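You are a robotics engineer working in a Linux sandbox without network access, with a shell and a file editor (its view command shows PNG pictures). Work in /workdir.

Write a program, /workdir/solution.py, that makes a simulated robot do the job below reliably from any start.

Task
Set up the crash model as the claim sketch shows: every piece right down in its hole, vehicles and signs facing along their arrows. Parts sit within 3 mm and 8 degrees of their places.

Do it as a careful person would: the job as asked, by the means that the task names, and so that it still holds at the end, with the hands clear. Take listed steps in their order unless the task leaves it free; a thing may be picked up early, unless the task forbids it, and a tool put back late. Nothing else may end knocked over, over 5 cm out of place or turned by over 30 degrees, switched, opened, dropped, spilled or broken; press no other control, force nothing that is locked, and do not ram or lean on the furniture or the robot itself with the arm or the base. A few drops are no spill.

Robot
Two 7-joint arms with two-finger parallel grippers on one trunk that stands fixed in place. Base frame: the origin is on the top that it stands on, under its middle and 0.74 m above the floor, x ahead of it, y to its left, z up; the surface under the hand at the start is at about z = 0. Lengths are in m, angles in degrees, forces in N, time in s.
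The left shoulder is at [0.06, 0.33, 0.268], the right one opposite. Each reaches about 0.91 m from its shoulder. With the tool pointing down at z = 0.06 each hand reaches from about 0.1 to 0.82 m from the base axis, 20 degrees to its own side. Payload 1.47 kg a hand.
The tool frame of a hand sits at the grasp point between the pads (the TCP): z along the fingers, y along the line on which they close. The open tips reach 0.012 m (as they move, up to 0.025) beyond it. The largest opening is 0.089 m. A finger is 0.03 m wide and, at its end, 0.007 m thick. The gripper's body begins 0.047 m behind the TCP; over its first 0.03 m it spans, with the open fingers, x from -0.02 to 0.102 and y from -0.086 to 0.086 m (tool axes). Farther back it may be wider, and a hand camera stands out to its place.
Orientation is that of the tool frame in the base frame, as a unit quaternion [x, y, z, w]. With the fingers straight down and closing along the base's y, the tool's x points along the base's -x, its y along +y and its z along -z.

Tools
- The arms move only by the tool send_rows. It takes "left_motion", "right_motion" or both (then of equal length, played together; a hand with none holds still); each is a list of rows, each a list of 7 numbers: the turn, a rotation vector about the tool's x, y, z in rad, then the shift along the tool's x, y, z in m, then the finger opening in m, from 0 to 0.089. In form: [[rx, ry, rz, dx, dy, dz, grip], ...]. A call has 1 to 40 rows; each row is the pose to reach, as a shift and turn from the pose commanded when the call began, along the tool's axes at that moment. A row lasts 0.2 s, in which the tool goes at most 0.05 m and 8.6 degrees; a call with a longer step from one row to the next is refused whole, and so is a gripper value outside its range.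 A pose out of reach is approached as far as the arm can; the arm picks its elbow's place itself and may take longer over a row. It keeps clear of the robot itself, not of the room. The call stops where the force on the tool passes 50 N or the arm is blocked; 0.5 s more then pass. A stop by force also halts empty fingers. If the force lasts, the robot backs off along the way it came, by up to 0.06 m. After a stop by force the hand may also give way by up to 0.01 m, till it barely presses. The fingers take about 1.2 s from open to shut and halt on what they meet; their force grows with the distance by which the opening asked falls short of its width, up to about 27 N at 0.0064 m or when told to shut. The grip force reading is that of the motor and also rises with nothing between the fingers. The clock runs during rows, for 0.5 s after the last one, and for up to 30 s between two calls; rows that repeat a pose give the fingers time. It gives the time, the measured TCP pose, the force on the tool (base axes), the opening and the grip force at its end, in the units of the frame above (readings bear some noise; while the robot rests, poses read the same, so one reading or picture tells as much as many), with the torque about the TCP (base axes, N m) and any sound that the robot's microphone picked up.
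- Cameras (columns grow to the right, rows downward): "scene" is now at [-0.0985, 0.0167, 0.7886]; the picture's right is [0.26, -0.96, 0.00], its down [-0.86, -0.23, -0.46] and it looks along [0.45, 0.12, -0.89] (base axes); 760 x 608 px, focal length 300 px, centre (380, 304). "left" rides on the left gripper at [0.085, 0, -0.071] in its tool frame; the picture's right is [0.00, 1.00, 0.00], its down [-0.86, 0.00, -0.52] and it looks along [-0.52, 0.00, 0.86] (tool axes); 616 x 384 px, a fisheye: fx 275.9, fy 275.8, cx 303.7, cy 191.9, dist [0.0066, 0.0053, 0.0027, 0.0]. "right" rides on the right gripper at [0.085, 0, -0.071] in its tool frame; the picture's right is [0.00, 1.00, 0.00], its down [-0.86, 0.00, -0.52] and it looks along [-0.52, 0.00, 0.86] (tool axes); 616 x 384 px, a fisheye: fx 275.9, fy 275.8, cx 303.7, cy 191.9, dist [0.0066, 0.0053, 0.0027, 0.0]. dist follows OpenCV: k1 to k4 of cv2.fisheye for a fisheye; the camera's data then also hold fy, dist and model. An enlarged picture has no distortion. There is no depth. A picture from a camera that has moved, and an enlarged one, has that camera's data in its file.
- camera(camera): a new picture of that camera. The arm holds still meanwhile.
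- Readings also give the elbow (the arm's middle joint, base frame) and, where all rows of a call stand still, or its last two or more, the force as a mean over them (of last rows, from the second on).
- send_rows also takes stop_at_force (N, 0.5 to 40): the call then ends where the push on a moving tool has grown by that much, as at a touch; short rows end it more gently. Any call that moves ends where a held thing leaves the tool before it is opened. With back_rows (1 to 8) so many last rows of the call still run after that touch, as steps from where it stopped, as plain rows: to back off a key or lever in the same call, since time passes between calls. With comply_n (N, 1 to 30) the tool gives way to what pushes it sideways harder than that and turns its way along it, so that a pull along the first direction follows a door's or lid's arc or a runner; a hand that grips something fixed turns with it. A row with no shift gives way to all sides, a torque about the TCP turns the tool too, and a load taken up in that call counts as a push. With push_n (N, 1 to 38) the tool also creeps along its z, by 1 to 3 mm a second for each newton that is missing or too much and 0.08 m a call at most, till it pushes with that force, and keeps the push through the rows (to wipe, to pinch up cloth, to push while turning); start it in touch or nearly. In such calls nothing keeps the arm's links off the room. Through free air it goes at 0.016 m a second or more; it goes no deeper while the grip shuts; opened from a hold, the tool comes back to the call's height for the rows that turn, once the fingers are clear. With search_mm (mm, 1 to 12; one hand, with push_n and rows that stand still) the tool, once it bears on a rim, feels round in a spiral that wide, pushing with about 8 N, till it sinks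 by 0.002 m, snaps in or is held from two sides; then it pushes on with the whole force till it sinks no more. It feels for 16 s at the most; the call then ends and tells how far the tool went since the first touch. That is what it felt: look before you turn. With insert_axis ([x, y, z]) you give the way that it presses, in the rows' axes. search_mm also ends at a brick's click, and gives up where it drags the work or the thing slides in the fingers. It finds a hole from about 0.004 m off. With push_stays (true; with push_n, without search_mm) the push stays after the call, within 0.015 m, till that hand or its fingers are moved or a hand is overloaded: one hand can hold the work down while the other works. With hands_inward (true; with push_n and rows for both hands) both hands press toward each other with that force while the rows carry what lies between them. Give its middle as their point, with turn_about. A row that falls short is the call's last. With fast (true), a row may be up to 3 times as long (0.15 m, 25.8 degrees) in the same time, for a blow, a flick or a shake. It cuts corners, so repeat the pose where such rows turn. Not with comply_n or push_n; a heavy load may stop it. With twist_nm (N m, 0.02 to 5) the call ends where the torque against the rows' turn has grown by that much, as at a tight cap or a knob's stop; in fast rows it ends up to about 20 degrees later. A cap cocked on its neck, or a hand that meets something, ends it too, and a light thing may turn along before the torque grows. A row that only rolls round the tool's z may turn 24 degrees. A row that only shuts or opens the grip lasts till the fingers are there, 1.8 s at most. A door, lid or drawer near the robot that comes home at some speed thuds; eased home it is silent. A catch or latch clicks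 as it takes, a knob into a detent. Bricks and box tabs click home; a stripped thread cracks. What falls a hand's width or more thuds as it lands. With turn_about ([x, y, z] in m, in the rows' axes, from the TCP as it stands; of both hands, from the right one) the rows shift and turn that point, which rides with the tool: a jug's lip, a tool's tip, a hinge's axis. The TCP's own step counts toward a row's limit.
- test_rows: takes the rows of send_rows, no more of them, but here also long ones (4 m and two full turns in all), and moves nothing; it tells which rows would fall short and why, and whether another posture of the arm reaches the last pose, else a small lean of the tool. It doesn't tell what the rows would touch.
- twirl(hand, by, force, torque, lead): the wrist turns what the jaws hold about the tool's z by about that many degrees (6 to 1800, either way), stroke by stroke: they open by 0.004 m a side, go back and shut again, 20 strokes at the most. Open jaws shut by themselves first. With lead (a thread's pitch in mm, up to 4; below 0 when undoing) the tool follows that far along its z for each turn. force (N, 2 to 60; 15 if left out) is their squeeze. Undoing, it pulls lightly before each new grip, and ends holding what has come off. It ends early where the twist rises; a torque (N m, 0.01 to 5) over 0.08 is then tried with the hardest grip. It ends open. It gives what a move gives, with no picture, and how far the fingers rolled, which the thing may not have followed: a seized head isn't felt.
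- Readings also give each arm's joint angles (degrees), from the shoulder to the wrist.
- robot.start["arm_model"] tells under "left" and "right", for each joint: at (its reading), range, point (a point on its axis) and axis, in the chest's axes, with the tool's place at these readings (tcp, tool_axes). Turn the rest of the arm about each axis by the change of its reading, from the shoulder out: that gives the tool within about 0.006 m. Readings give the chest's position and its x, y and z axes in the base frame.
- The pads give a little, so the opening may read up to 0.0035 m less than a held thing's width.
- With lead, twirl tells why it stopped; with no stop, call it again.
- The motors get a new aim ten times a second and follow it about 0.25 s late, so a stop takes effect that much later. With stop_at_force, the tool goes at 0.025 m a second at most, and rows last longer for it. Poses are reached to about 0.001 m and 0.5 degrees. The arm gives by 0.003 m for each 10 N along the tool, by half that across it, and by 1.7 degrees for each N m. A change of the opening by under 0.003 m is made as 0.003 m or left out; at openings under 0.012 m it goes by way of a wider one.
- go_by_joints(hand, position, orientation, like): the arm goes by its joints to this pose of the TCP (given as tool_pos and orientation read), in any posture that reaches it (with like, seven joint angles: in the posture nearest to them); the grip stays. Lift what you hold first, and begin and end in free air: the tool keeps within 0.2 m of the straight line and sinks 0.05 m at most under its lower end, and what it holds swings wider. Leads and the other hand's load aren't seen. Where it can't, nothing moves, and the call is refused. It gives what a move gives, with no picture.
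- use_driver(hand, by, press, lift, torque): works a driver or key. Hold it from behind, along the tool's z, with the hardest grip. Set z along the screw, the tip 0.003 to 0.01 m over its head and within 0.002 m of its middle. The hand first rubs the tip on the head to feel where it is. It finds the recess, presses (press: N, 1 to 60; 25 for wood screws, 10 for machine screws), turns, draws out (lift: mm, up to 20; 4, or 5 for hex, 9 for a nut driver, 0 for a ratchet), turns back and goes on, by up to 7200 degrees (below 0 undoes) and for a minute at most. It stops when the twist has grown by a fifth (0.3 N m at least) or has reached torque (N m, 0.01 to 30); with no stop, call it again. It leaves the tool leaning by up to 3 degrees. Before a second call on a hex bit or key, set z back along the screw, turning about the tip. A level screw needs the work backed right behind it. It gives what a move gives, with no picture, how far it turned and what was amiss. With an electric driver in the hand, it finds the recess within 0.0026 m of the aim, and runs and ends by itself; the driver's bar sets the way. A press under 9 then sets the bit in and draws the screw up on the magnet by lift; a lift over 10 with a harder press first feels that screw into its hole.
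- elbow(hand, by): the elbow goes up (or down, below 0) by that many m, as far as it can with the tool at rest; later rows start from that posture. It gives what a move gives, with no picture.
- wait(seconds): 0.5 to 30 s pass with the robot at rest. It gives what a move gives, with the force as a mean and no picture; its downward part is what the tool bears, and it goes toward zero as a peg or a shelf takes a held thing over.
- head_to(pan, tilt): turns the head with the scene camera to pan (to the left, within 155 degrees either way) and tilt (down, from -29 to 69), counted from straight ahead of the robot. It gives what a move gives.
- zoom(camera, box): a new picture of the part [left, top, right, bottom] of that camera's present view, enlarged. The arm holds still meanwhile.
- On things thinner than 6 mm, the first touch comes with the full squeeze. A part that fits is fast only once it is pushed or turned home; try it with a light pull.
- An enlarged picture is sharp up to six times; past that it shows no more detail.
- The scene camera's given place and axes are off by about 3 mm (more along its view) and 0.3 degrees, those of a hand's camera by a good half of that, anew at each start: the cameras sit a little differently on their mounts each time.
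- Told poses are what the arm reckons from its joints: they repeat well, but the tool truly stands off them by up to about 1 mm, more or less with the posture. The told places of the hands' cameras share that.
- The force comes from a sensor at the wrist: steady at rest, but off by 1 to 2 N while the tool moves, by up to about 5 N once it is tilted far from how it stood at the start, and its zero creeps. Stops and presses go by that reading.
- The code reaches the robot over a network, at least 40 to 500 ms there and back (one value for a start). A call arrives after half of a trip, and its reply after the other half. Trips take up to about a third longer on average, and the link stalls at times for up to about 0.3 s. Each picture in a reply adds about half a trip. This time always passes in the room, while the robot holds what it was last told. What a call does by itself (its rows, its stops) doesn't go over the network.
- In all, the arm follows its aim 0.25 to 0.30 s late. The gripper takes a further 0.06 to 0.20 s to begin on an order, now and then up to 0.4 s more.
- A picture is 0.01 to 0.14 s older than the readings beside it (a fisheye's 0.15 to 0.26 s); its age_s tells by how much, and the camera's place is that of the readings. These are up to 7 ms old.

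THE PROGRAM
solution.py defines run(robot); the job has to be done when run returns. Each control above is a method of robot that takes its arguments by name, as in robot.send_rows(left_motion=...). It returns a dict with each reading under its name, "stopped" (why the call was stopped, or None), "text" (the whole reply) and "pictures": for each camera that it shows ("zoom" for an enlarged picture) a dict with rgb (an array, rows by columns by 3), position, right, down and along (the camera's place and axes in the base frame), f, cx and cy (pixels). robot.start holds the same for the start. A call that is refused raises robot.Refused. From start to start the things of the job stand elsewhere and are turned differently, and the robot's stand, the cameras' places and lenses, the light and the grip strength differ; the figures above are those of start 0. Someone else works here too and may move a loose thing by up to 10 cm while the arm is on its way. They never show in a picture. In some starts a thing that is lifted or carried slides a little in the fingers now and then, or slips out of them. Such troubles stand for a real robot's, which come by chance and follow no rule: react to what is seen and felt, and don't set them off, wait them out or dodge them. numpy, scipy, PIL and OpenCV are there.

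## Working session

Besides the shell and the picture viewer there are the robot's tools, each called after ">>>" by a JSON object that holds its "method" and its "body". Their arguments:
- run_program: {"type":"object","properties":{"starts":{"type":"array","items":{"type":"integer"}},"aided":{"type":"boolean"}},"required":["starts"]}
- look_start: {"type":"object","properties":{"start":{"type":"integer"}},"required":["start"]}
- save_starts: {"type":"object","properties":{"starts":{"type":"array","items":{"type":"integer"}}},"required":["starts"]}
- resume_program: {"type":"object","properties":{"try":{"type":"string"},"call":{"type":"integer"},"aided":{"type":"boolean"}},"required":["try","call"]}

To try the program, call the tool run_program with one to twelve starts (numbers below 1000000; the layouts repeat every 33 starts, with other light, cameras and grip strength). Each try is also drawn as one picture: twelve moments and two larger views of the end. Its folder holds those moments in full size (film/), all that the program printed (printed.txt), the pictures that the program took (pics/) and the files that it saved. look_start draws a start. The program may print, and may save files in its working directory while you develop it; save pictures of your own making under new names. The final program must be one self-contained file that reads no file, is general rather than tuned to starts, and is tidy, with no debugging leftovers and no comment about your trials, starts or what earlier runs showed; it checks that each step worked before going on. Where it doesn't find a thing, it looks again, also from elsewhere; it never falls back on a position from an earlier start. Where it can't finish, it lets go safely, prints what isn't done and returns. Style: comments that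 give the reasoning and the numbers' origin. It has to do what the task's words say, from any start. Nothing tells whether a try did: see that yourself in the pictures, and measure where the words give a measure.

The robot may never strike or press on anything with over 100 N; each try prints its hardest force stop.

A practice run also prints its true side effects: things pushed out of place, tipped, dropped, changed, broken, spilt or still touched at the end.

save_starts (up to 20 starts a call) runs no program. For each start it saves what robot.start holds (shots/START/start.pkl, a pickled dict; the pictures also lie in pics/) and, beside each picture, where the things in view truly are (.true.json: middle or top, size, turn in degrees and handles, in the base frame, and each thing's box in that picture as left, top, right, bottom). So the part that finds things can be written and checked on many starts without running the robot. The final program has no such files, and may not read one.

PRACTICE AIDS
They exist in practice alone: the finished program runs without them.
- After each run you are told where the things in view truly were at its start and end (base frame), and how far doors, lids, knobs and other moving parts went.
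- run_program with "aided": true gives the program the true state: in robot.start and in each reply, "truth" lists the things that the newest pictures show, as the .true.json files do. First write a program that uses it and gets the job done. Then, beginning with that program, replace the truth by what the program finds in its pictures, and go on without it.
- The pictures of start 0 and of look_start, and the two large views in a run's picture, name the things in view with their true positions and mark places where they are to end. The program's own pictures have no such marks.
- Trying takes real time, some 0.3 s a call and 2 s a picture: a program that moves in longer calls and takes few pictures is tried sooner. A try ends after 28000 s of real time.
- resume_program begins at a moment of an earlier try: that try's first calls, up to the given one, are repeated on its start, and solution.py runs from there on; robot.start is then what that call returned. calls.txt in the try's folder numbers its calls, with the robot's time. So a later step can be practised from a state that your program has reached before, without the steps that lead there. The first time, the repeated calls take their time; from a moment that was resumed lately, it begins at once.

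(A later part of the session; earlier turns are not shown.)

```bash
cd /workdir; cat src/h_plan.py
```

```text
# ---------------------------------------------------------------- planning

STANDOFF = 0.07     # from this far back the camera sees a piece whole, past the fingertips
HOVER = 0.085       # a peg carried this high over a slab clears the tallest piece on it (72 mm)
TO_TAKE, TO_LET_GO = 6 * MM, 4 * MM     # how far each pad stands off a piece
STEEPEST = 68 * DEG     # leaning more than this, the gripper's body meets the desk
ELBOW_ROOM = 0.1    # pieces nearer than this to a grip can be in the gripper's way
EASY = 13           # the cost of a move: about 3 from straight above, 10 to stand a piece up, 20 at the arm's limits
DOWN = np.diag([-1.0, 1, -1])
# To stand one of these up, one corner of each pad has to come close to the desk and the other to the board.
SHORT = ("barrel", "hydrant")


class Grip:
    """Ways to hold a piece at one width with one orientation of the tool: tool poses in the piece's frame."""

    def __init__(self, poses, width, costs):
        self.poses, self.width, self.costs = poses, width, costs
        self.axes = poses[0, :3, :3]

    def turned(self, on_piece=np.eye(3), in_tool=np.eye(3)):
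        return Grip(pose(on_piece) @ self.poses @ pose(in_tool), self.width, self.costs)


def pinches(kind, frame, sweep=360, fine=False):
    """The grips that close along a frame's y axis, coming from so many degrees round it, in coarse or fine steps.

    The pads stop at the widest part between them. They hold well if they touch it at points that
    lie opposite each other, far apart, well within the pads and in line with the peg.
    """
    shape, landmark = SHAPES[kind], LANDMARKS[kind][1] * MM
    flat = shape.corners @ frame
    cells = grid(np.arange(-70, 71), (0,), np.arange(-75, 50)) * MM
    cells = cells[((cells >= flat.min(0) - MM) & (cells <= flat.max(0) + MM))[:, ::2].all(1)]
    bulge = np.array([0.1 - shape.cast((cells + side * 0.1 * Y) @ frame.T, -side * frame[:, 1])[0] for side in (1, -1)])
    cells, bulge = cells[np.isfinite(bulge).all(0)], np.float32(bulge[:, np.isfinite(bulge).all(0)])
    step, aside, beyond = 0.5 if fine else 1, 37.5 if kind in VEHICLES else 17.5, 11.5 if fine else 23
    offsets = grid(np.arange(-aside, aside + 0.5, 2.5 * step), np.arange(-5, beyond, 2.5 * step)) * MM
    grips = []
    for angle, height in product(np.arange(0, sweep, 10 * step) * DEG, [landmark] + [landmark / 2] * (kind in SIGNS)):
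        axes = frame @ turn(Y * angle)
        spots = np.float32((cells @ turn(Y * angle))[:, ::2])
        tips = np.float32(axes[2, ::2] * height + offsets)
        deep = tips[:, 1:] - spots[:, 1]
        corner = np.maximum(np.abs(spots[:, 0] - tips[:, :1]) - (PAD_WIDTH / 2 - PAD_CORNER), 0)
        inset = PAD_CORNER - np.hypot(corner, np.maximum(PAD_CORNER - deep, 0))
        stops = np.where(inset > -1.5 * MM, bulge[:, None], -1).max(2)        # a pad may land 1.5 mm off
        touch = (bulge[:, None] > stops[:, :, None] - 0.25 * MM).all(0) & (deep < PAD_LENGTH - 3 * MM)
        touch = touch * np.clip(inset / (3 * MM) - 0.33, 0, 1)
        area = touch.sum(1) + 1e-6
        middle = touch @ spots / area[:, None]
        spread = np.sqrt(np.maximum(touch @ (spots ** 2).sum(1) / area - (middle ** 2).sum(1), 0))
        contact = middle @ axes[:, ::2].T
        # The push turns it in the pads by this lever; side forces are about a tenth of the push.
        lever = norm(contact[:, :2]) + 0.1 * np.abs(contact[:, 2]) + 2 * MM
        cost = 0.6 * lever / (spread + MM) + 12 / area + ((tips[:, 1] - middle[:, 1]) / 0.02 - 0.65) ** 2
        widths = np.round(stops.sum(0) / MM)
        usable = (area > 4) & (deep.max(1) < 0.06) & (widths < 78)        # the palm is 72 mm behind the tips
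        for width in np.unique(widths[usable]):
            which = usable & (widths == width)
            tcp = np.column_stack([tips[:, 0], (stops[0] - stops[1]) / 2, tips[:, 1] - fingertip(width * MM)])
            grips.append(Grip(pose(axes, tcp[which] @ axes.T), width * MM, cost[which]))
    return grips


@lru_cache(None)
def grips_of(kind):
    if is_round(kind):        # across it, or end to end
        return pinches(kind, DOWN, 360, kind in SHORT) + pinches(kind, turn(X * 90 * DEG) @ DOWN, 1, kind in SHORT)
    turns = [0 * Z, 90 * Z, 90 * X] if kind in VEHICLES else [yaw * Z for yaw in range(0, 180, 30)]
    grips = [grip for by in turns for grip in pinches(kind, turn(by * DEG) @ DOWN)]
    if kind in SIGNS:        # the pole of one that lies flat is only 6 mm above the desk
        grips += pinches(kind, DOWN, fine=True)
    return grips + [grip.turned(in_tool=HALF_TURN[:3, :3]) for grip in grips]


def grips_for(piece):
    """A piece's grips. A round one is taken from any side, one of them with the pads level."""
    grips = grips_of(piece.kind)
    if not is_round(piece.kind):
        return grips
    axis = piece.T[:3, 2]
    level = (np.cross(Z, axis) if axis[2] < 0.95 else Y) @ piece.T[:3, :3]
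    yaws = np.arctan2(level[1], level[0]) + np.arange(0, 360, 15) * DEG
    return [grip.turned(on_piece=R) for R in about(Z, yaws) for grip in grips
            if (piece.T[2, :3] @ R @ grip.axes)[2] < 0]


def rough_grips(piece):
    """Any ways to get level pads round a piece. It turns to them as they shut, and then is held somehow.

    That works the better the more of it comes well between them, and the less it has to turn.
    """
    shape, skin = piece.shape, piece.shape.edges[0][:, :3]
    skin = skin[::len(skin) // 600 + 1] - shape.centre
    offsets = grid(np.arange(-40, 41, 4), np.arange(-20, 31, 2.5)) * MM
    grips = []
    for yaw, lean in grid(np.arange(0, 180, 10), np.arange(-60, 61, 10)) * DEG:
        axes = piece.T[:3, :3].T @ turn(Z * yaw) @ turn(Y * lean) @ DOWN
        along, across, ahead = (skin @ axes).T
        deep = offsets[:, 1:] - ahead
        inset = np.minimum(PAD_WIDTH / 2 - np.abs(along - offsets[:, :1]), deep)
        met, held = inset > -2 * MM, (inset > 4 * MM) & (deep < PAD_LENGTH)
        stops, holds = (np.array([np.where(part, side * across, -1).max(1) for side in (1, -1)])
                        for part in (met, held))
        usable = (held.mean(1) > 0.1) & (holds.sum(0) > 0.7 * stops.sum(0))
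        usable &= (deep.max(1) < 0.06) & (stops.sum(0) < 0.075)
        widths = np.ceil(stops.sum(0) / (3 * MM)) * 3 * MM
        for width in np.unique(widths[usable]):
            which = usable & (widths == width)
            tcp = np.column_stack([offsets[:, 0], (stops[0] - stops[1]) / 2, offsets[:, 1] - fingertip(width)])[which]
            costs = width / 0.015 - 2 * np.log(held[which].mean(1))
            grips.append(Grip(pose(axes, shape.centre + tcp @ axes.T), width, costs))
    return grips + [grip.turned(in_tool=HALF_TURN[:3, :3]) for grip in grips]


def lean_cost(axes):
    lean = np.arccos(np.clip(-axes[..., 2, 2], -1, 1))
    return np.where(lean < STEEPEST, (lean / (45 * DEG)) ** 2, np.inf)


def crowding(obstacles, tools, opening, fine=False):
    """A cost for each tool pose that grows as the gripper nears something; endless under 1.2 mm."""
    points, margins = gripper_balls(round(opening / MM), fine)
    room = clearance(obstacles, carry(tools, points), margins, 15 * MM)
    return np.where(room > 1.2 * MM, 6 * MM / np.maximum(room, MM) - 0.4, np.inf)


def passage(obstacles, tool, width, play):
    """Crowding on the ways to and from a grip: open along the fingers, and shut straight up."""
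    return max(crowding(obstacles, backed(tool, np.arange(0, STANDOFF, 0.023)), width + 2 * play, True).max(),
               crowding(obstacles, shifted(tool, np.array([[0], [0.02], [0.045]]) * Z), width, True).max())


class Plan:
    """An arm, its grip on a piece (the tool's pose in the piece's frame) and the place to put it."""

    def __init__(self, arm, piece, grip, width, place, cost, rough=False):
        self.arm, self.piece, self.grip, self.width, self.place, self.cost = arm, piece, grip, width, place, cost
        self.rough = rough


class Planner:
    def __init__(self, rig):
        self.rig, self.world = rig, rig.world

    def home(self, piece, anyhow=False):
        """The best move of a piece to its own place or to a stopover on the way there, or None.

        Three stopovers get any piece upright. More are only made where they lead home, or `anyhow`.
        """
        search, own = Search(self.rig, piece), self.own_places(piece)
        plan, anyhow = search.best(own), anyhow or search.holder
        if plan or not (own or anyhow):
            return plan
        return self.stopover(search, self.resting_places(piece), anyhow or piece.moves < 3)

    def away(self, piece, spots):
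        """A move that gets a piece clear of some spots, or None."""
        choices = [[place for place in places if norm(place.T[:3, 3] - spots).min() > ELBOW_ROOM]
                   for places in self.resting_places(piece)]
        return self.stopover(Search(self.rig, piece), choices)

    def down(self, piece):
        """A move that lays a held piece down, or None."""
        return self.stopover(Search(self.rig, piece), self.flat_places(piece))

    def haul(self, piece):
        """A move out of a tight spot in a rough grip, which only allows setting the piece down as it was; or None."""
        return Search(self.rig, piece, rough=True).best(self.free_spots(piece, piece.T[:3, :3]), good_enough=8)

    def is_hemmed_in(self, piece):
        return not self.world.ground().seated(piece.T) and self.down(piece) is None

    def stopover(self, search, choices, anyhow=True):
        """A move to one of the first places from which the next move gets the piece home.

        Failing that, and if it is to be moved `anyhow`, it goes where it can at least be got into a better posture.
        """
        offers, again = zip(*(tee(search.moves_to(places)) for places in choices))
        plan = self.best_lead(chain(*offers), lambda piece: [self.own_places(piece)])
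        if plan or not anyhow:
            return plan
        plans = next(filter(None, map(list, again)), None)
        return plans and (self.best_lead(plans, lambda piece: self.resting_places(piece)[:-1]) or plans[0])

    def best_lead(self, plans, goals):
        """The first move that makes the next one, to the piece's `goals`, easy, or else least hard; or None."""
        best, least = None, np.inf
        for plan in plans:
            piece, now = plan.piece, plan.piece.T
            piece.T = plan.place.T
            onward = [Search(self.rig, piece, afresh=True).best(places, good_enough=EASY) for places in goals(piece)]
            piece.T = now
            cost = min((move.cost for move in onward if move), default=np.inf)
            if cost < least:
                best, least = plan, cost
            if least <= EASY:
                break
        return best

    def own_places(self, piece):
        """The places of its kind that no loose piece is in the way of."""
        places = [place for place in self.world.free_places(piece.kind)
                  if self.room_at(piece, place.T, loose_only=True) > 3 * MM]
        return [turned for place in places for turned in place.headings(is_round(piece.kind))]

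    def resting_places(self, piece):
        """Groups of places to leave a piece in for a while, the best posture first and its present one last."""
        return [self.spare_holes(piece), *self.flat_places(piece)]

    def spare_holes(self, piece):
        holes = [Place(slab, T) for slab in self.world.slabs() for T in holes_of(slab)]
        holes = [hole for hole in holes if all(norm((hole.T - place.T)[:3, 3]) > 0.03 for place in self.world.places)]
        holes = sorted(holes, key=lambda hole: -self.spot_merit(piece, hole.T[:3, 3]))[:4]
        return [place for hole in holes for place in hole.headings(True) if self.room_at(piece, place.T) > 6 * MM]

    def flat_places(self, piece):
        return [self.free_spots(piece, R) for R in self.better_postures(piece)]

    def better_postures(self, piece):
        """Rotations to rest a piece in, on the way to upright; last, the one that it is in.

        The bus is too long to be held by its ends. From its side it gets to its wheels by way of its flat rear.
        """
        R = piece.T[:3, :3]
        if piece.kind in ("bus", "van") and R[2, 0] < 0.8 and R[2, 2] < 0.7:
            yield turn(Y * -90 * DEG)
        if R[2, 2] < -0.5:        # upside down; a round piece is tipped over the line on which it is held
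            holder = self.rig.holder_of(piece)
            across = holder.held[1, :3] if holder and is_round(piece.kind) else Y
            yield from about(X if piece.kind in VEHICLES else across, np.array([90, -90]) * DEG)
        rests = postures(piece.kind, False)
        yield R if is_round(piece.kind) and abs(R[2, 2]) < 0.5 else rests[np.argmax(rests[:, 2] @ R[2])]

    def room_at(self, piece, T, loose_only=False):
        """How near a piece would come to the others when it is lowered into that pose."""
        others = [other for other in self.world.pieces if other is not piece and not (loose_only and other.place)]
        skin = carry(T, np.vstack([piece.shape.corners, piece.shape.edges[0][::5, :3]]))
        return clearance(self.world.blocks(others), skin + np.array([0, 0.02, 0.04])[:, None, None] * Z).min()

    def spot_merit(self, piece, points):
        """A good spot to put something down for a moment has room round it and is in easy reach."""
        tall = self.world.blocks([self.world.sketch, self.world.leaflet, *self.world.pieces], piece) + TRUNK_BLOCKS
        return clearance(tall, points[..., None, :] + 0.03 * Z, enough=0.15) - 0.1 * norm(points - (0.3, 0, 0))

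    def free_spots(self, piece, R):
        """Places on level ground for a piece in that posture. Its top is not to point away from the robot."""
        ground, shape = self.world.ground(), piece.shape
        points = grid(np.arange(0.12, 0.48, 0.02), self.world.middle + np.arange(-0.52, 0.53, 0.02), (0,))
        around = ground.height(points[:, None] + (shape.radius + 0.02) * about(Z, np.arange(12) * 30 * DEG)[:, 0])
        points = (points + around[:, :1] * Z)[np.ptp(around, axis=1) == 0]
        merit, places = self.spot_merit(piece, points), []
        for _ in range(4):
            point = points[np.argmax(merit)]
            merit[norm(points - point) < 0.09] = -np.inf
            for rotation in about(Z, np.arange(0, 360, 30) * DEG) @ R:
                lowest = (shape.corners @ rotation[2]).min()
                T = pose(rotation, point - rotation @ shape.centre * (1, 1, 0) - Z * lowest)
                if rotation[0, 2] < 0.3 and self.room_at(piece, T) > 0.01:
                    places.append(Place(None, T))
        return places


class Search:
    """Finds the cheapest grip, arm and place for a piece. The dear checks are only made where they could matter."""

    def __init__(self, rig, piece, afresh=False, rough=False):
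        holder = None if afresh else rig.holder_of(piece)
        if holder:
            grips = [Grip(inverse(holder.held)[None], holder.gap, np.zeros(1))]
        else:
            grips = rough_grips(piece) if rough else grips_for(piece)
        self.piece, self.rough = piece, rough
        self.holder, self.arms = holder, [holder] if holder else list(rig.arms.values())
        self.for_links = rig.world.obstacles([piece]) + TRUNK_BLOCKS
        self.obstacles = self.for_links + KEPT_FREE
        axes = np.array([grip.axes for grip in grips])
        first = np.array([grip.costs.min() for grip in grips])
        self.extra = np.zeros(len(grips))
        if not holder:
            self.extra += lean_cost(piece.T[:3, :3] @ axes) + self.sight_cost(axes)
            # A ripple in the costs that shifts with each failure keeps a failed grip from being chosen over and over.
            phase = 5 * (piece.T[:3, :3] @ axes)[:, :, 0].sum(1) + 2 * piece.failures
            self.extra += 0.5 * min(piece.failures, 3) * np.sin(phase) ** 2
        keep = np.isfinite(self.extra)
        self.grips = [grip for grip, kept in zip(grips, keep) if kept]
        self.axes, self.first, self.extra = axes[keep], first[keep], self.extra[keep]
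        self.taking, self.reaching = lru_cache(None)(self.taking), lru_cache(None)(self.reaching)

    def sight_cost(self, axes):
        """The camera has to be well off a slim piece's axis to see its peg, which tells how a round one is turned."""
        if self.piece.kind in VEHICLES:
            return 0
        sight = axes @ unit(Z * 0.04 - CAMERA[:3, 3])
        wanted = (45 if self.piece.kind in SIGNS else 55) * DEG
        return (np.maximum(wanted - np.arccos(-sight[:, 2]), 0) / (15 * DEG)) ** 2

    def taking(self, g):
        grip = self.grips[g]
        if self.holder:
            return grip.costs
        return grip.costs + crowding(self.obstacles, self.piece.T @ grip.poses, grip.width + 2 * TO_TAKE)

    def reaching(self, arm, g, k=None):
        """The cost of an arm's posture at a grip's k-th pose (or at its best one), and of the way there."""
        if self.holder:
            return 0.0
        tool = self.piece.T @ self.grips[g].poses[np.argmin(self.taking(g)) if k is None else k]
        detour = 0.7 * (not arm.other.parked) + 1.5 * (not are_near(arm.aim, backed(tool, STANDOFF)))
        return self.posture_cost(arm, tool, backed(tool, STANDOFF)) + detour

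    def posture_cost(self, arm, *tools):
        cost = 0.0
        for tool in tools:
            cost = max(cost, 0.5 * arm.posture(tool, self.for_links)[1]) if np.isfinite(cost) else cost
        return cost

    def best(self, places, good_enough=0.0):
        best = Plan(None, None, None, None, None, np.inf)
        if not places or not self.grips:
            return None
        known = self.extra + lean_cost(np.array([place.T[:3, :3] for place in places])[:, None] @ self.axes)
        hope = known + self.first
        for p, g in zip(*np.unravel_index(np.argsort(hope, None), hope.shape)):
            if not max(hope[p, g], good_enough) < best.cost:
                break
            grip, place, costs = self.grips[g], places[p], known[p, g] + self.taking(g)
            open_ = np.flatnonzero(costs < best.cost)
            if not len(open_) or min(self.reaching(arm, g) for arm in self.arms) + costs.min() >= best.cost:
                continue
            # A peg that is let go a little early drops the rest of the way.
            puts = shifted(place.T, Z * 3 * MM * (self.piece.kind in SHORT and place.slab is not None)) @ grip.poses
            costs = costs[open_] + crowding(self.obstacles, puts[open_], grip.width + 2 * TO_LET_GO)
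            for k in open_[np.argsort(costs)][:3 * (costs.min() < best.cost)]:
                put = puts[k]
                cost = known[p, g] + grip.costs[k] + passage(self.obstacles, put, grip.width, TO_LET_GO)
                if not self.holder and cost < best.cost:
                    cost += passage(self.obstacles, self.piece.T @ grip.poses[k], grip.width, TO_TAKE)
                for arm in self.arms if cost < best.cost else ():
                    total = cost + self.reaching(arm, g, k)
                    if total < best.cost:
                        total += self.posture_cost(arm, put, shifted(put, Z * HOVER), backed(put, STANDOFF))
                    if total < best.cost:
                        best = Plan(arm, self.piece, grip.poses[k], grip.width, place, total, self.rough)
                if np.isfinite(cost):
                    break
        return best if best.arm else None

    def moves_to(self, places):
        """Up to 20 good moves, each to another of these places."""
        for _ in range(20):
            plan = self.best(places, good_enough=6)
            if plan is None:
                return
            yield plan
            places = [place for place in places if place is not plan.place]
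```

```bash
cd /workdir; cat src/j_job.py src/z_run.py
```

```text
# ---------------------------------------------------------------- doing the job

TROUBLES = Setback, ValueError      # numpy raises the latter where a picture leaves nothing to fit or to choose from
MOST_TRIES = 12     # moves and failures, for each piece
MOST_FAILURES = 40  # in the whole job
PUSH = 8            # N: enough to slide a peg down its chamfer, too little to move a piece in the fingers
GIVE = 0.4 * MM     # how far the tool yields to each N: 0.3 mm by the robot's description, and a little in its motors
# Where to try a peg that misses its hole: along the camera's sight, which is least sure, and across.
# The chamfer finds the hole from 1.5 mm off.
OFFSETS = np.array([(0, 0), (2, 0), (-2, 0), (4, 0), (-4, 0), (0, 2), (0, -2)]) * MM


class Job:
    def __init__(self, robot):
        self.world = World()
        self.rig = Rig(robot, self.world)
        self.survey, self.planner = Survey(self.rig), Planner(self.rig)

    def work(self):
        self.survey.take_stock()
        for _ in range(4):
            while sum(piece.failures for piece in self.world.pieces) < MOST_FAILURES and self.move_next():
                pass
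            log("REVIEW t=%.0f" % self.rig.state["time_s"])  #dbg
            with suppress(*TROUBLES):
                self.survey.review()
            if all(piece.place for piece in self.world.pieces):
                return
            for arm in self.rig.arms.values():        # from the parking pose, and with more room, they may be reached
                arm.ruled_out, arm.stuck = [], False

    def options(self):
        """Pieces, each with a way to plan its move, in the order of preference.

        The leaflet's steps are taken in order. Where a step's pieces are hemmed in, their neighbours are
        set aside or they are hauled out; only if that doesn't help does a later step come first.
        """
        waiting = [piece for piece in self.world.pieces
                   if piece.T is not None and not piece.place and piece.moves + piece.failures < MOST_TRIES]
        for step in STEPS:
            due = [piece for piece in waiting if piece.kind in step]
            yield from ((piece, self.planner.home) for piece in due)
            if due:
                spots = np.array([piece.centre for piece in due]
                                 + [place.T[:3, 3] for piece in due for place in self.world.free_places(piece.kind)])
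                distances = {piece: norm(piece.centre - spots).min() for piece in waiting if piece not in due}
                set_aside = partial(self.planner.away, spots=spots)
                yield from ((piece, set_aside) for piece in sorted(distances, key=distances.get)
                            if distances[piece] < ELBOW_ROOM and piece.moves + piece.failures < 2)
                yield from ((piece, self.planner.haul) for piece in due if self.planner.is_hemmed_in(piece))
        yield from ((piece, partial(self.planner.home, anyhow=True)) for piece in waiting)

    def move_next(self):
        """Makes the first move that can be planned; tells whether there was one."""
        for piece, choose in self.options():
            try:
                plan = choose(piece)
                if plan is None:
                    log("no plan for", piece.kind)  #dbg
                    continue
                log("MOVE", describe(plan), "t=%.0f" % self.rig.state["time_s"])  #dbg
                plan = self.approach(plan, choose)
                if plan:
                    self.pick(plan)
                    self.put(plan.arm, choose)
            except TROUBLES as setback:
                print("Setback:", setback)
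                log("SETBACK", repr(setback), "" if isinstance(setback, Setback) else __import__("traceback").format_exc())  #dbg
                piece.failures += 1
                self.free_hands()
                with suppress(*TROUBLES):
                    self.survey.complete()
            return True
        return False

    def free_hands(self):
        """Lays down what a hand still holds: on a free spot if it can, else straight below."""
        for arm in self.rig.arms.values():
            if arm.load:
                with suppress(*TROUBLES):
                    self.put(arm, self.planner.down)
            if arm.load:
                piece = arm.load
                arm.line(shifted(arm.aim, -Z * piece.centre[2]), step=0.01, stop_at_force=3)
                self.let_go(arm)
                piece.lose()

    def approach(self, plan, choose):
        """Looks at the piece from just before the grip, till the plan holds for what is seen there.

        Gives that plan, or None if the piece turns out to be in its place.
        """
        piece = plan.piece
        for attempt in range(8):
            arm, tool = plan.arm, piece.T @ plan.grip
            arm.other.park()
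            try:
                arm.travel(backed(tool, STANDOFF), plan.width + 2 * TO_TAKE, then=[tool, shifted(tool, Z * 0.045)])
            except NoWay:
                log("  no way")  #dbg
                if attempt > 1:        # it may be the arm's present place that is at fault
                    arm.park()
                arm = None
            else:
                view = self.survey.close_up(arm, piece)
                self.survey.refit_slabs(view)
                if not self.survey.examine(piece, view):
                    self.survey.give_up_on(piece)
                    raise Setback(f"the {piece.kind} is not where it was")
                compare(self.rig, piece)  #dbg
                if piece.place:
                    return None
                if not piece.measured and piece.failures < 2:
                    raise Setback(f"the {piece.kind} has to be seen from another side")
                if attempt > 1 and are_near(tool, piece.T @ plan.grip, 0.12):        # looks may favour plans by turns
                    return plan
            plan = choose(piece)
            if plan is None:
                break
            log("  replan", describe(plan))  #dbg
            if plan.arm is arm and are_near(arm.aim, backed(piece.T @ plan.grip, STANDOFF)):
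                return plan
        raise Setback(f"there is no grip on the {piece.kind}")

    def pick(self, plan):
        arm, piece = plan.arm, plan.piece
        tool, opening = piece.T @ plan.grip, plan.width + 2 * TO_TAKE
        seated = self.world.ground().seated(piece.T)
        arm.line(backed(tool, STANDOFF - 0.015), opening)
        arrived = arm.line(tool, stop_at_force=6) or norm((arm.tool - tool)[:3, 3]) < 2.5 * MM
        if arrived:
            arm.fingers(0)
        log("  gripped", arrived, "gap %.1f of %.1f" % (arm.gap / MM, plan.width / MM), "off", (arm.tool - tool)[:3, 3] / MM)  #dbg
        if not arrived or arm.gap < 2 * MM or (abs(arm.gap - plan.width) > 3.5 * MM and not plan.rough):
            arm.fingers(opening)
            arm.line(backed(tool, STANDOFF), step=0.02)
            raise Setback(f"the {piece.kind} didn't come between the pads")
        piece.moves, piece.measured = piece.moves + 1, piece.measured and not plan.rough
        # The pads centre the piece between them; along them it stays where it was.
        arm.hold(piece, shifted(inverse(plan.grip), (inverse(arm.tool) @ tool)[:3, 3] * (1, 0, 1)))
        if not arm.line(shifted(arm.aim, Z * 0.015), stop_at_force=12):
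            self.ease_out(arm)
        arm.line(shifted(arm.aim, Z * 0.03), step=0.02)
        arm.check_load()
        view = self.survey.close_up(arm, piece, 0.015)
        # It rested on known ground a moment ago, so its height in the fingers is what is known best.
        self.measure_load(arm, view, (1.2 * MM, 0.4 * MM, 0.5 * MM), roll=8 * DEG)
        if is_round(piece.kind) and not seated:
            arm.hold(piece, inverse(arm.tool) @ turned_to_peg(view, piece.shape, piece.T))

    def ease_out(self, arm):
        """Draws a peg straight up out of a hole, giving way sideways so that the slab isn't dragged."""
        arm.check_load()
        arm.line(shifted(arm.aim, Z * 0.014), step=0.003, comply_n=1)
        arm.aim = arm.tool

    def measure_load(self, arm, view, spread=(0.6 * MM, 0.4 * MM, 2 * MM), roll=DEG):
        """Measures how the piece sits in the fingers; tells whether it has slid much.

        `spread` is the doubt along the pads, across them and in height: by default, that of sliding down.
        `roll` is the doubt about a round piece's own axis.
        """
        piece, before = arm.load, arm.tool @ arm.held
        self.rig.expect(view, piece)
        across = arm.tool[:3, 1]
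        along = unit(np.cross(across, Z))
        axes = np.column_stack([along, across, np.cross(along, across)])
        reaches = view.reaches(piece.centre, 2, 1.2, 0.6, 0.4)

        def fit(T, spread, pitch):
            prior = stiffness(spread, (DEG, pitch, DEG), axes)
            if is_round(piece.kind):        # it can roll between the pads, and tip over the line where they touch
                prior[3:, 3:] = stiffness(1, (pitch, pitch, roll), T[:3, :3])[3:, 3:]
            return fit_edges(piece.shape, T, view, prior, reaches)

        T, share = fit(before, spread, 2 * DEG)
        for poor, sweep in ((0.68, 30), (0.55, 90)):        # the poorer the fit, the farther it may have swung
            if share < poor:
                pitches = np.arange(-sweep, sweep + 1, 6) * DEG
                slides = grid(np.arange(-12, 13, 2) * MM, (0,), np.arange(-20, 9, 2) * MM, (0,), pitches, (0,))
                poses = nudged(T, slides @ np.kron(np.eye(2), axes.T), carry(arm.tool, Z * 8 * MM))
                scores = view.colour_score(piece.shape, poses, round(view.reaches(piece.centre, 0.7)[0]))
                unlikely = norm(slides[:, :3] / (0.01, 1, 0.02)) + np.abs(slides[:, 4]) / (sweep * DEG)
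                scores -= 0.1 * scores.max() * unlikely
                fits = [fit(poses[k], (2 * MM, 0.5 * MM, 3 * MM), 5 * DEG) for k in np.argsort(-scores)[:40:5]]
                best = max(fits, key=lambda fitted: fitted[1])
                log("    searched %d: %.2f -> %.2f" % (sweep, share, best[1]))  #dbg
                if best[1] > max(share + 0.1, poor + 0.07):
                    T, share = best
        arm.hold_is_known = share > 0.45
        log("  in hand: share %.2f moved" % share, (T - before)[:3, 3] @ axes / MM, turn_of(T[:3, :3] @ before[:3, :3].T) @ axes / DEG)  #dbg
        arm.hold(piece, inverse(arm.tool) @ T)
        compare(self.rig, piece)  #dbg
        return norm((T - before)[:3, 3]) > 3 * MM or norm((T - before)[:3, 2]) > 5 * DEG

    def put(self, arm, choose):
        """Carries the held piece to the place that `choose` plans for it, leaves it there and checks that."""
        piece = arm.load
        place = self.carry_over(arm, choose)
        if place.slab:
            self.insert(arm, place)
        else:
            arm.line(shifted(place.T, Z * 0.045) @ inverse(arm.held), step=0.02)
            arm.line(shifted(place.T, Z * 0.008) @ inverse(arm.held), stop_at_force=5)
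            arm.line(shifted(place.T, Z * -0.003) @ inverse(arm.held), step=0.002, stop_at_force=3)
        arm.check_load()
        self.let_go(arm)
        view = self.rig.look(arm.hand, piece.centre, 750)
        self.survey.refit_slabs(view)
        if not (place.slab and self.survey.accept(piece, place, view)) and not self.survey.examine(piece, view):
            self.survey.give_up_on(piece)
            raise Setback(f"the {piece.kind} didn't stay")
        compare(self.rig, piece)  #dbg

    def carry_over(self, arm, choose):
        """Carries the held piece over a place, till the plan holds for what is seen there; gives that place."""
        piece, checked = arm.load, False
        for _ in range(8):
            plan = choose(piece)
            if plan is None:
                break
            log("  put", describe(plan))  #dbg
            place, tool = plan.place, plan.place.T @ plan.grip
            arm.other.park()
            try:
                arm.travel(shifted(tool, Z * HOVER), then=[tool, backed(tool, STANDOFF)])
            except NoWay:
                log("  no way")  #dbg
                continue
            view = self.rig.look(arm.hand, (piece.centre + place.T[:3, 3]) / 2, 450)
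            slid = self.measure_load(arm, view)
            if place.slab and not arm.hold_is_known and piece.failures < 3:
                raise Setback(f"it doesn't show how the {piece.kind} is held")
            if place.slab and not self.survey.refit(place.slab, view, 8 * MM) and not checked:
                self.survey.check_furnishings()        # it has been moved, or glare hides its print
                checked = True
            elif not slid:
                return place
        raise Setback(f"there is no place for the {piece.kind}")

    def insert(self, arm, place):
        """Pushes the peg into its hole, giving way sideways. How deep it goes tells whether it is in."""
        piece, sense = arm.load, 1

        def over(height, offset=0 * Z):
            return shifted(place.T, offset + Z * (PEG_LENGTH + height)) @ inverse(arm.held)

        arm.line(over(0.05), step=0.03)
        for attempt, (along, across) in enumerate(OFFSETS):
            if not arm.line(over(12 * MM), stop_at_force=6):
                break
            arm.check_load()
            view = self.rig.look(arm.hand, piece.T[:3, 3], 650)
            if self.measure_load(arm, view) and not Search(self.rig, piece).best([place]):
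                break        # it has slid so that the gripper would meet something
            if not self.survey.refit(place.slab, view, 3 * MM) and attempt > 2:
                break        # at first, glare on its print is likelier than that it has been moved
            sight = unit((piece.T[:3, 3] - view.origin) * (1, 1, 0))
            arm.line(over(3 * MM, sense * along * sight + across * np.cross(Z, sight)), stop_at_force=5)
            left = self.push(arm, place, PUSH, rock=attempt > 0 and is_round(piece.kind))
            if 4.5 * MM < left < 8.3 * MM:        # the chamfer is in, but the peg binds
                left = self.push(arm, place, 1.25 * PUSH, rock=True)
            if left < -3 * MM:        # deeper than it can go: it has slid in the fingers, in the hole or beside it
                if self.survey.sits_in(piece, place, self.rig.look(arm.hand, place.T[:3, 3], 650)):
                    return
                arm.hold(piece, inverse(arm.tool) @ shifted(piece.T, Z * (PEG_LENGTH - left)))
            elif left < 6 * MM:        # so far in, it can't fall out, and it drops home once it is let go
                return
            if attempt == 0:        # a peg that lands late is nearer to the camera than it seemed, so it fell short
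                sense = 1 if left < PEG_LENGTH else -1
            self.ease_out(arm)
        arm.line(shifted(arm.aim, Z * 0.04), step=0.02)
        raise Setback(f"the {piece.kind} won't go in")

    def push(self, arm, place, force, rock):
        """Pushes straight down, perhaps rocking about the peg, then eases off; gives the depth still to go."""
        piece = arm.load
        twists = np.array([0] * 6 + [2, 4, 6, 8, 4, 0, -2, -4, -6, -8, -4, 0, 0] if rock else [0] * 10) * DEG
        before = piece.T  #dbg
        poses = nudged(arm.aim, twists[:, None] * [0, 0, 0, 0, 0, 1 if is_round(piece.kind) else 0.4], piece.T[:3, 3])
        arm.send(poses, push_n=force, comply_n=1, insert_axis=(-arm.aim[2, :3]).tolist())
        left, pressed = (piece.T - place.T)[2, 3], arm.tool
        log("  pushed: left %.1f" % (left / MM), "drift", (piece.T - before)[:3, 3] / MM, turn_of(piece.T[:3, :3] @ before[:3, :3].T) / DEG, "force", self.rig.state[arm.hand + "_contact_force"])  #dbg
        arm.aim = shifted(pressed, -Z * force * GIVE)
        arm.line(pressed)
        log("    eased", (arm.tool - pressed)[:3, 3] / MM, self.rig.state[arm.hand + "_contact_force"])  #dbg
        arm.check_load()
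        return left

    def let_go(self, arm):
        arm.load = None
        arm.fingers(arm.gap + 2 * TO_LET_GO)
        arm.line(backed(arm.aim, STANDOFF), step=0.02)


def run(robot):
    job = Job(robot)
    try:
        job.work()
    except TROUBLES as setback:
        print("Stopped:", setback)
    with suppress(*TROUBLES):
        job.free_hands()
        job.survey.park()
    undone = [piece.kind for piece in job.world.pieces if not piece.place]
    log("END", undone, job.rig.state["time_s"])  #dbg
    print("Not in place: " + ", ".join(undone) if undone else "The model is set up.")
```

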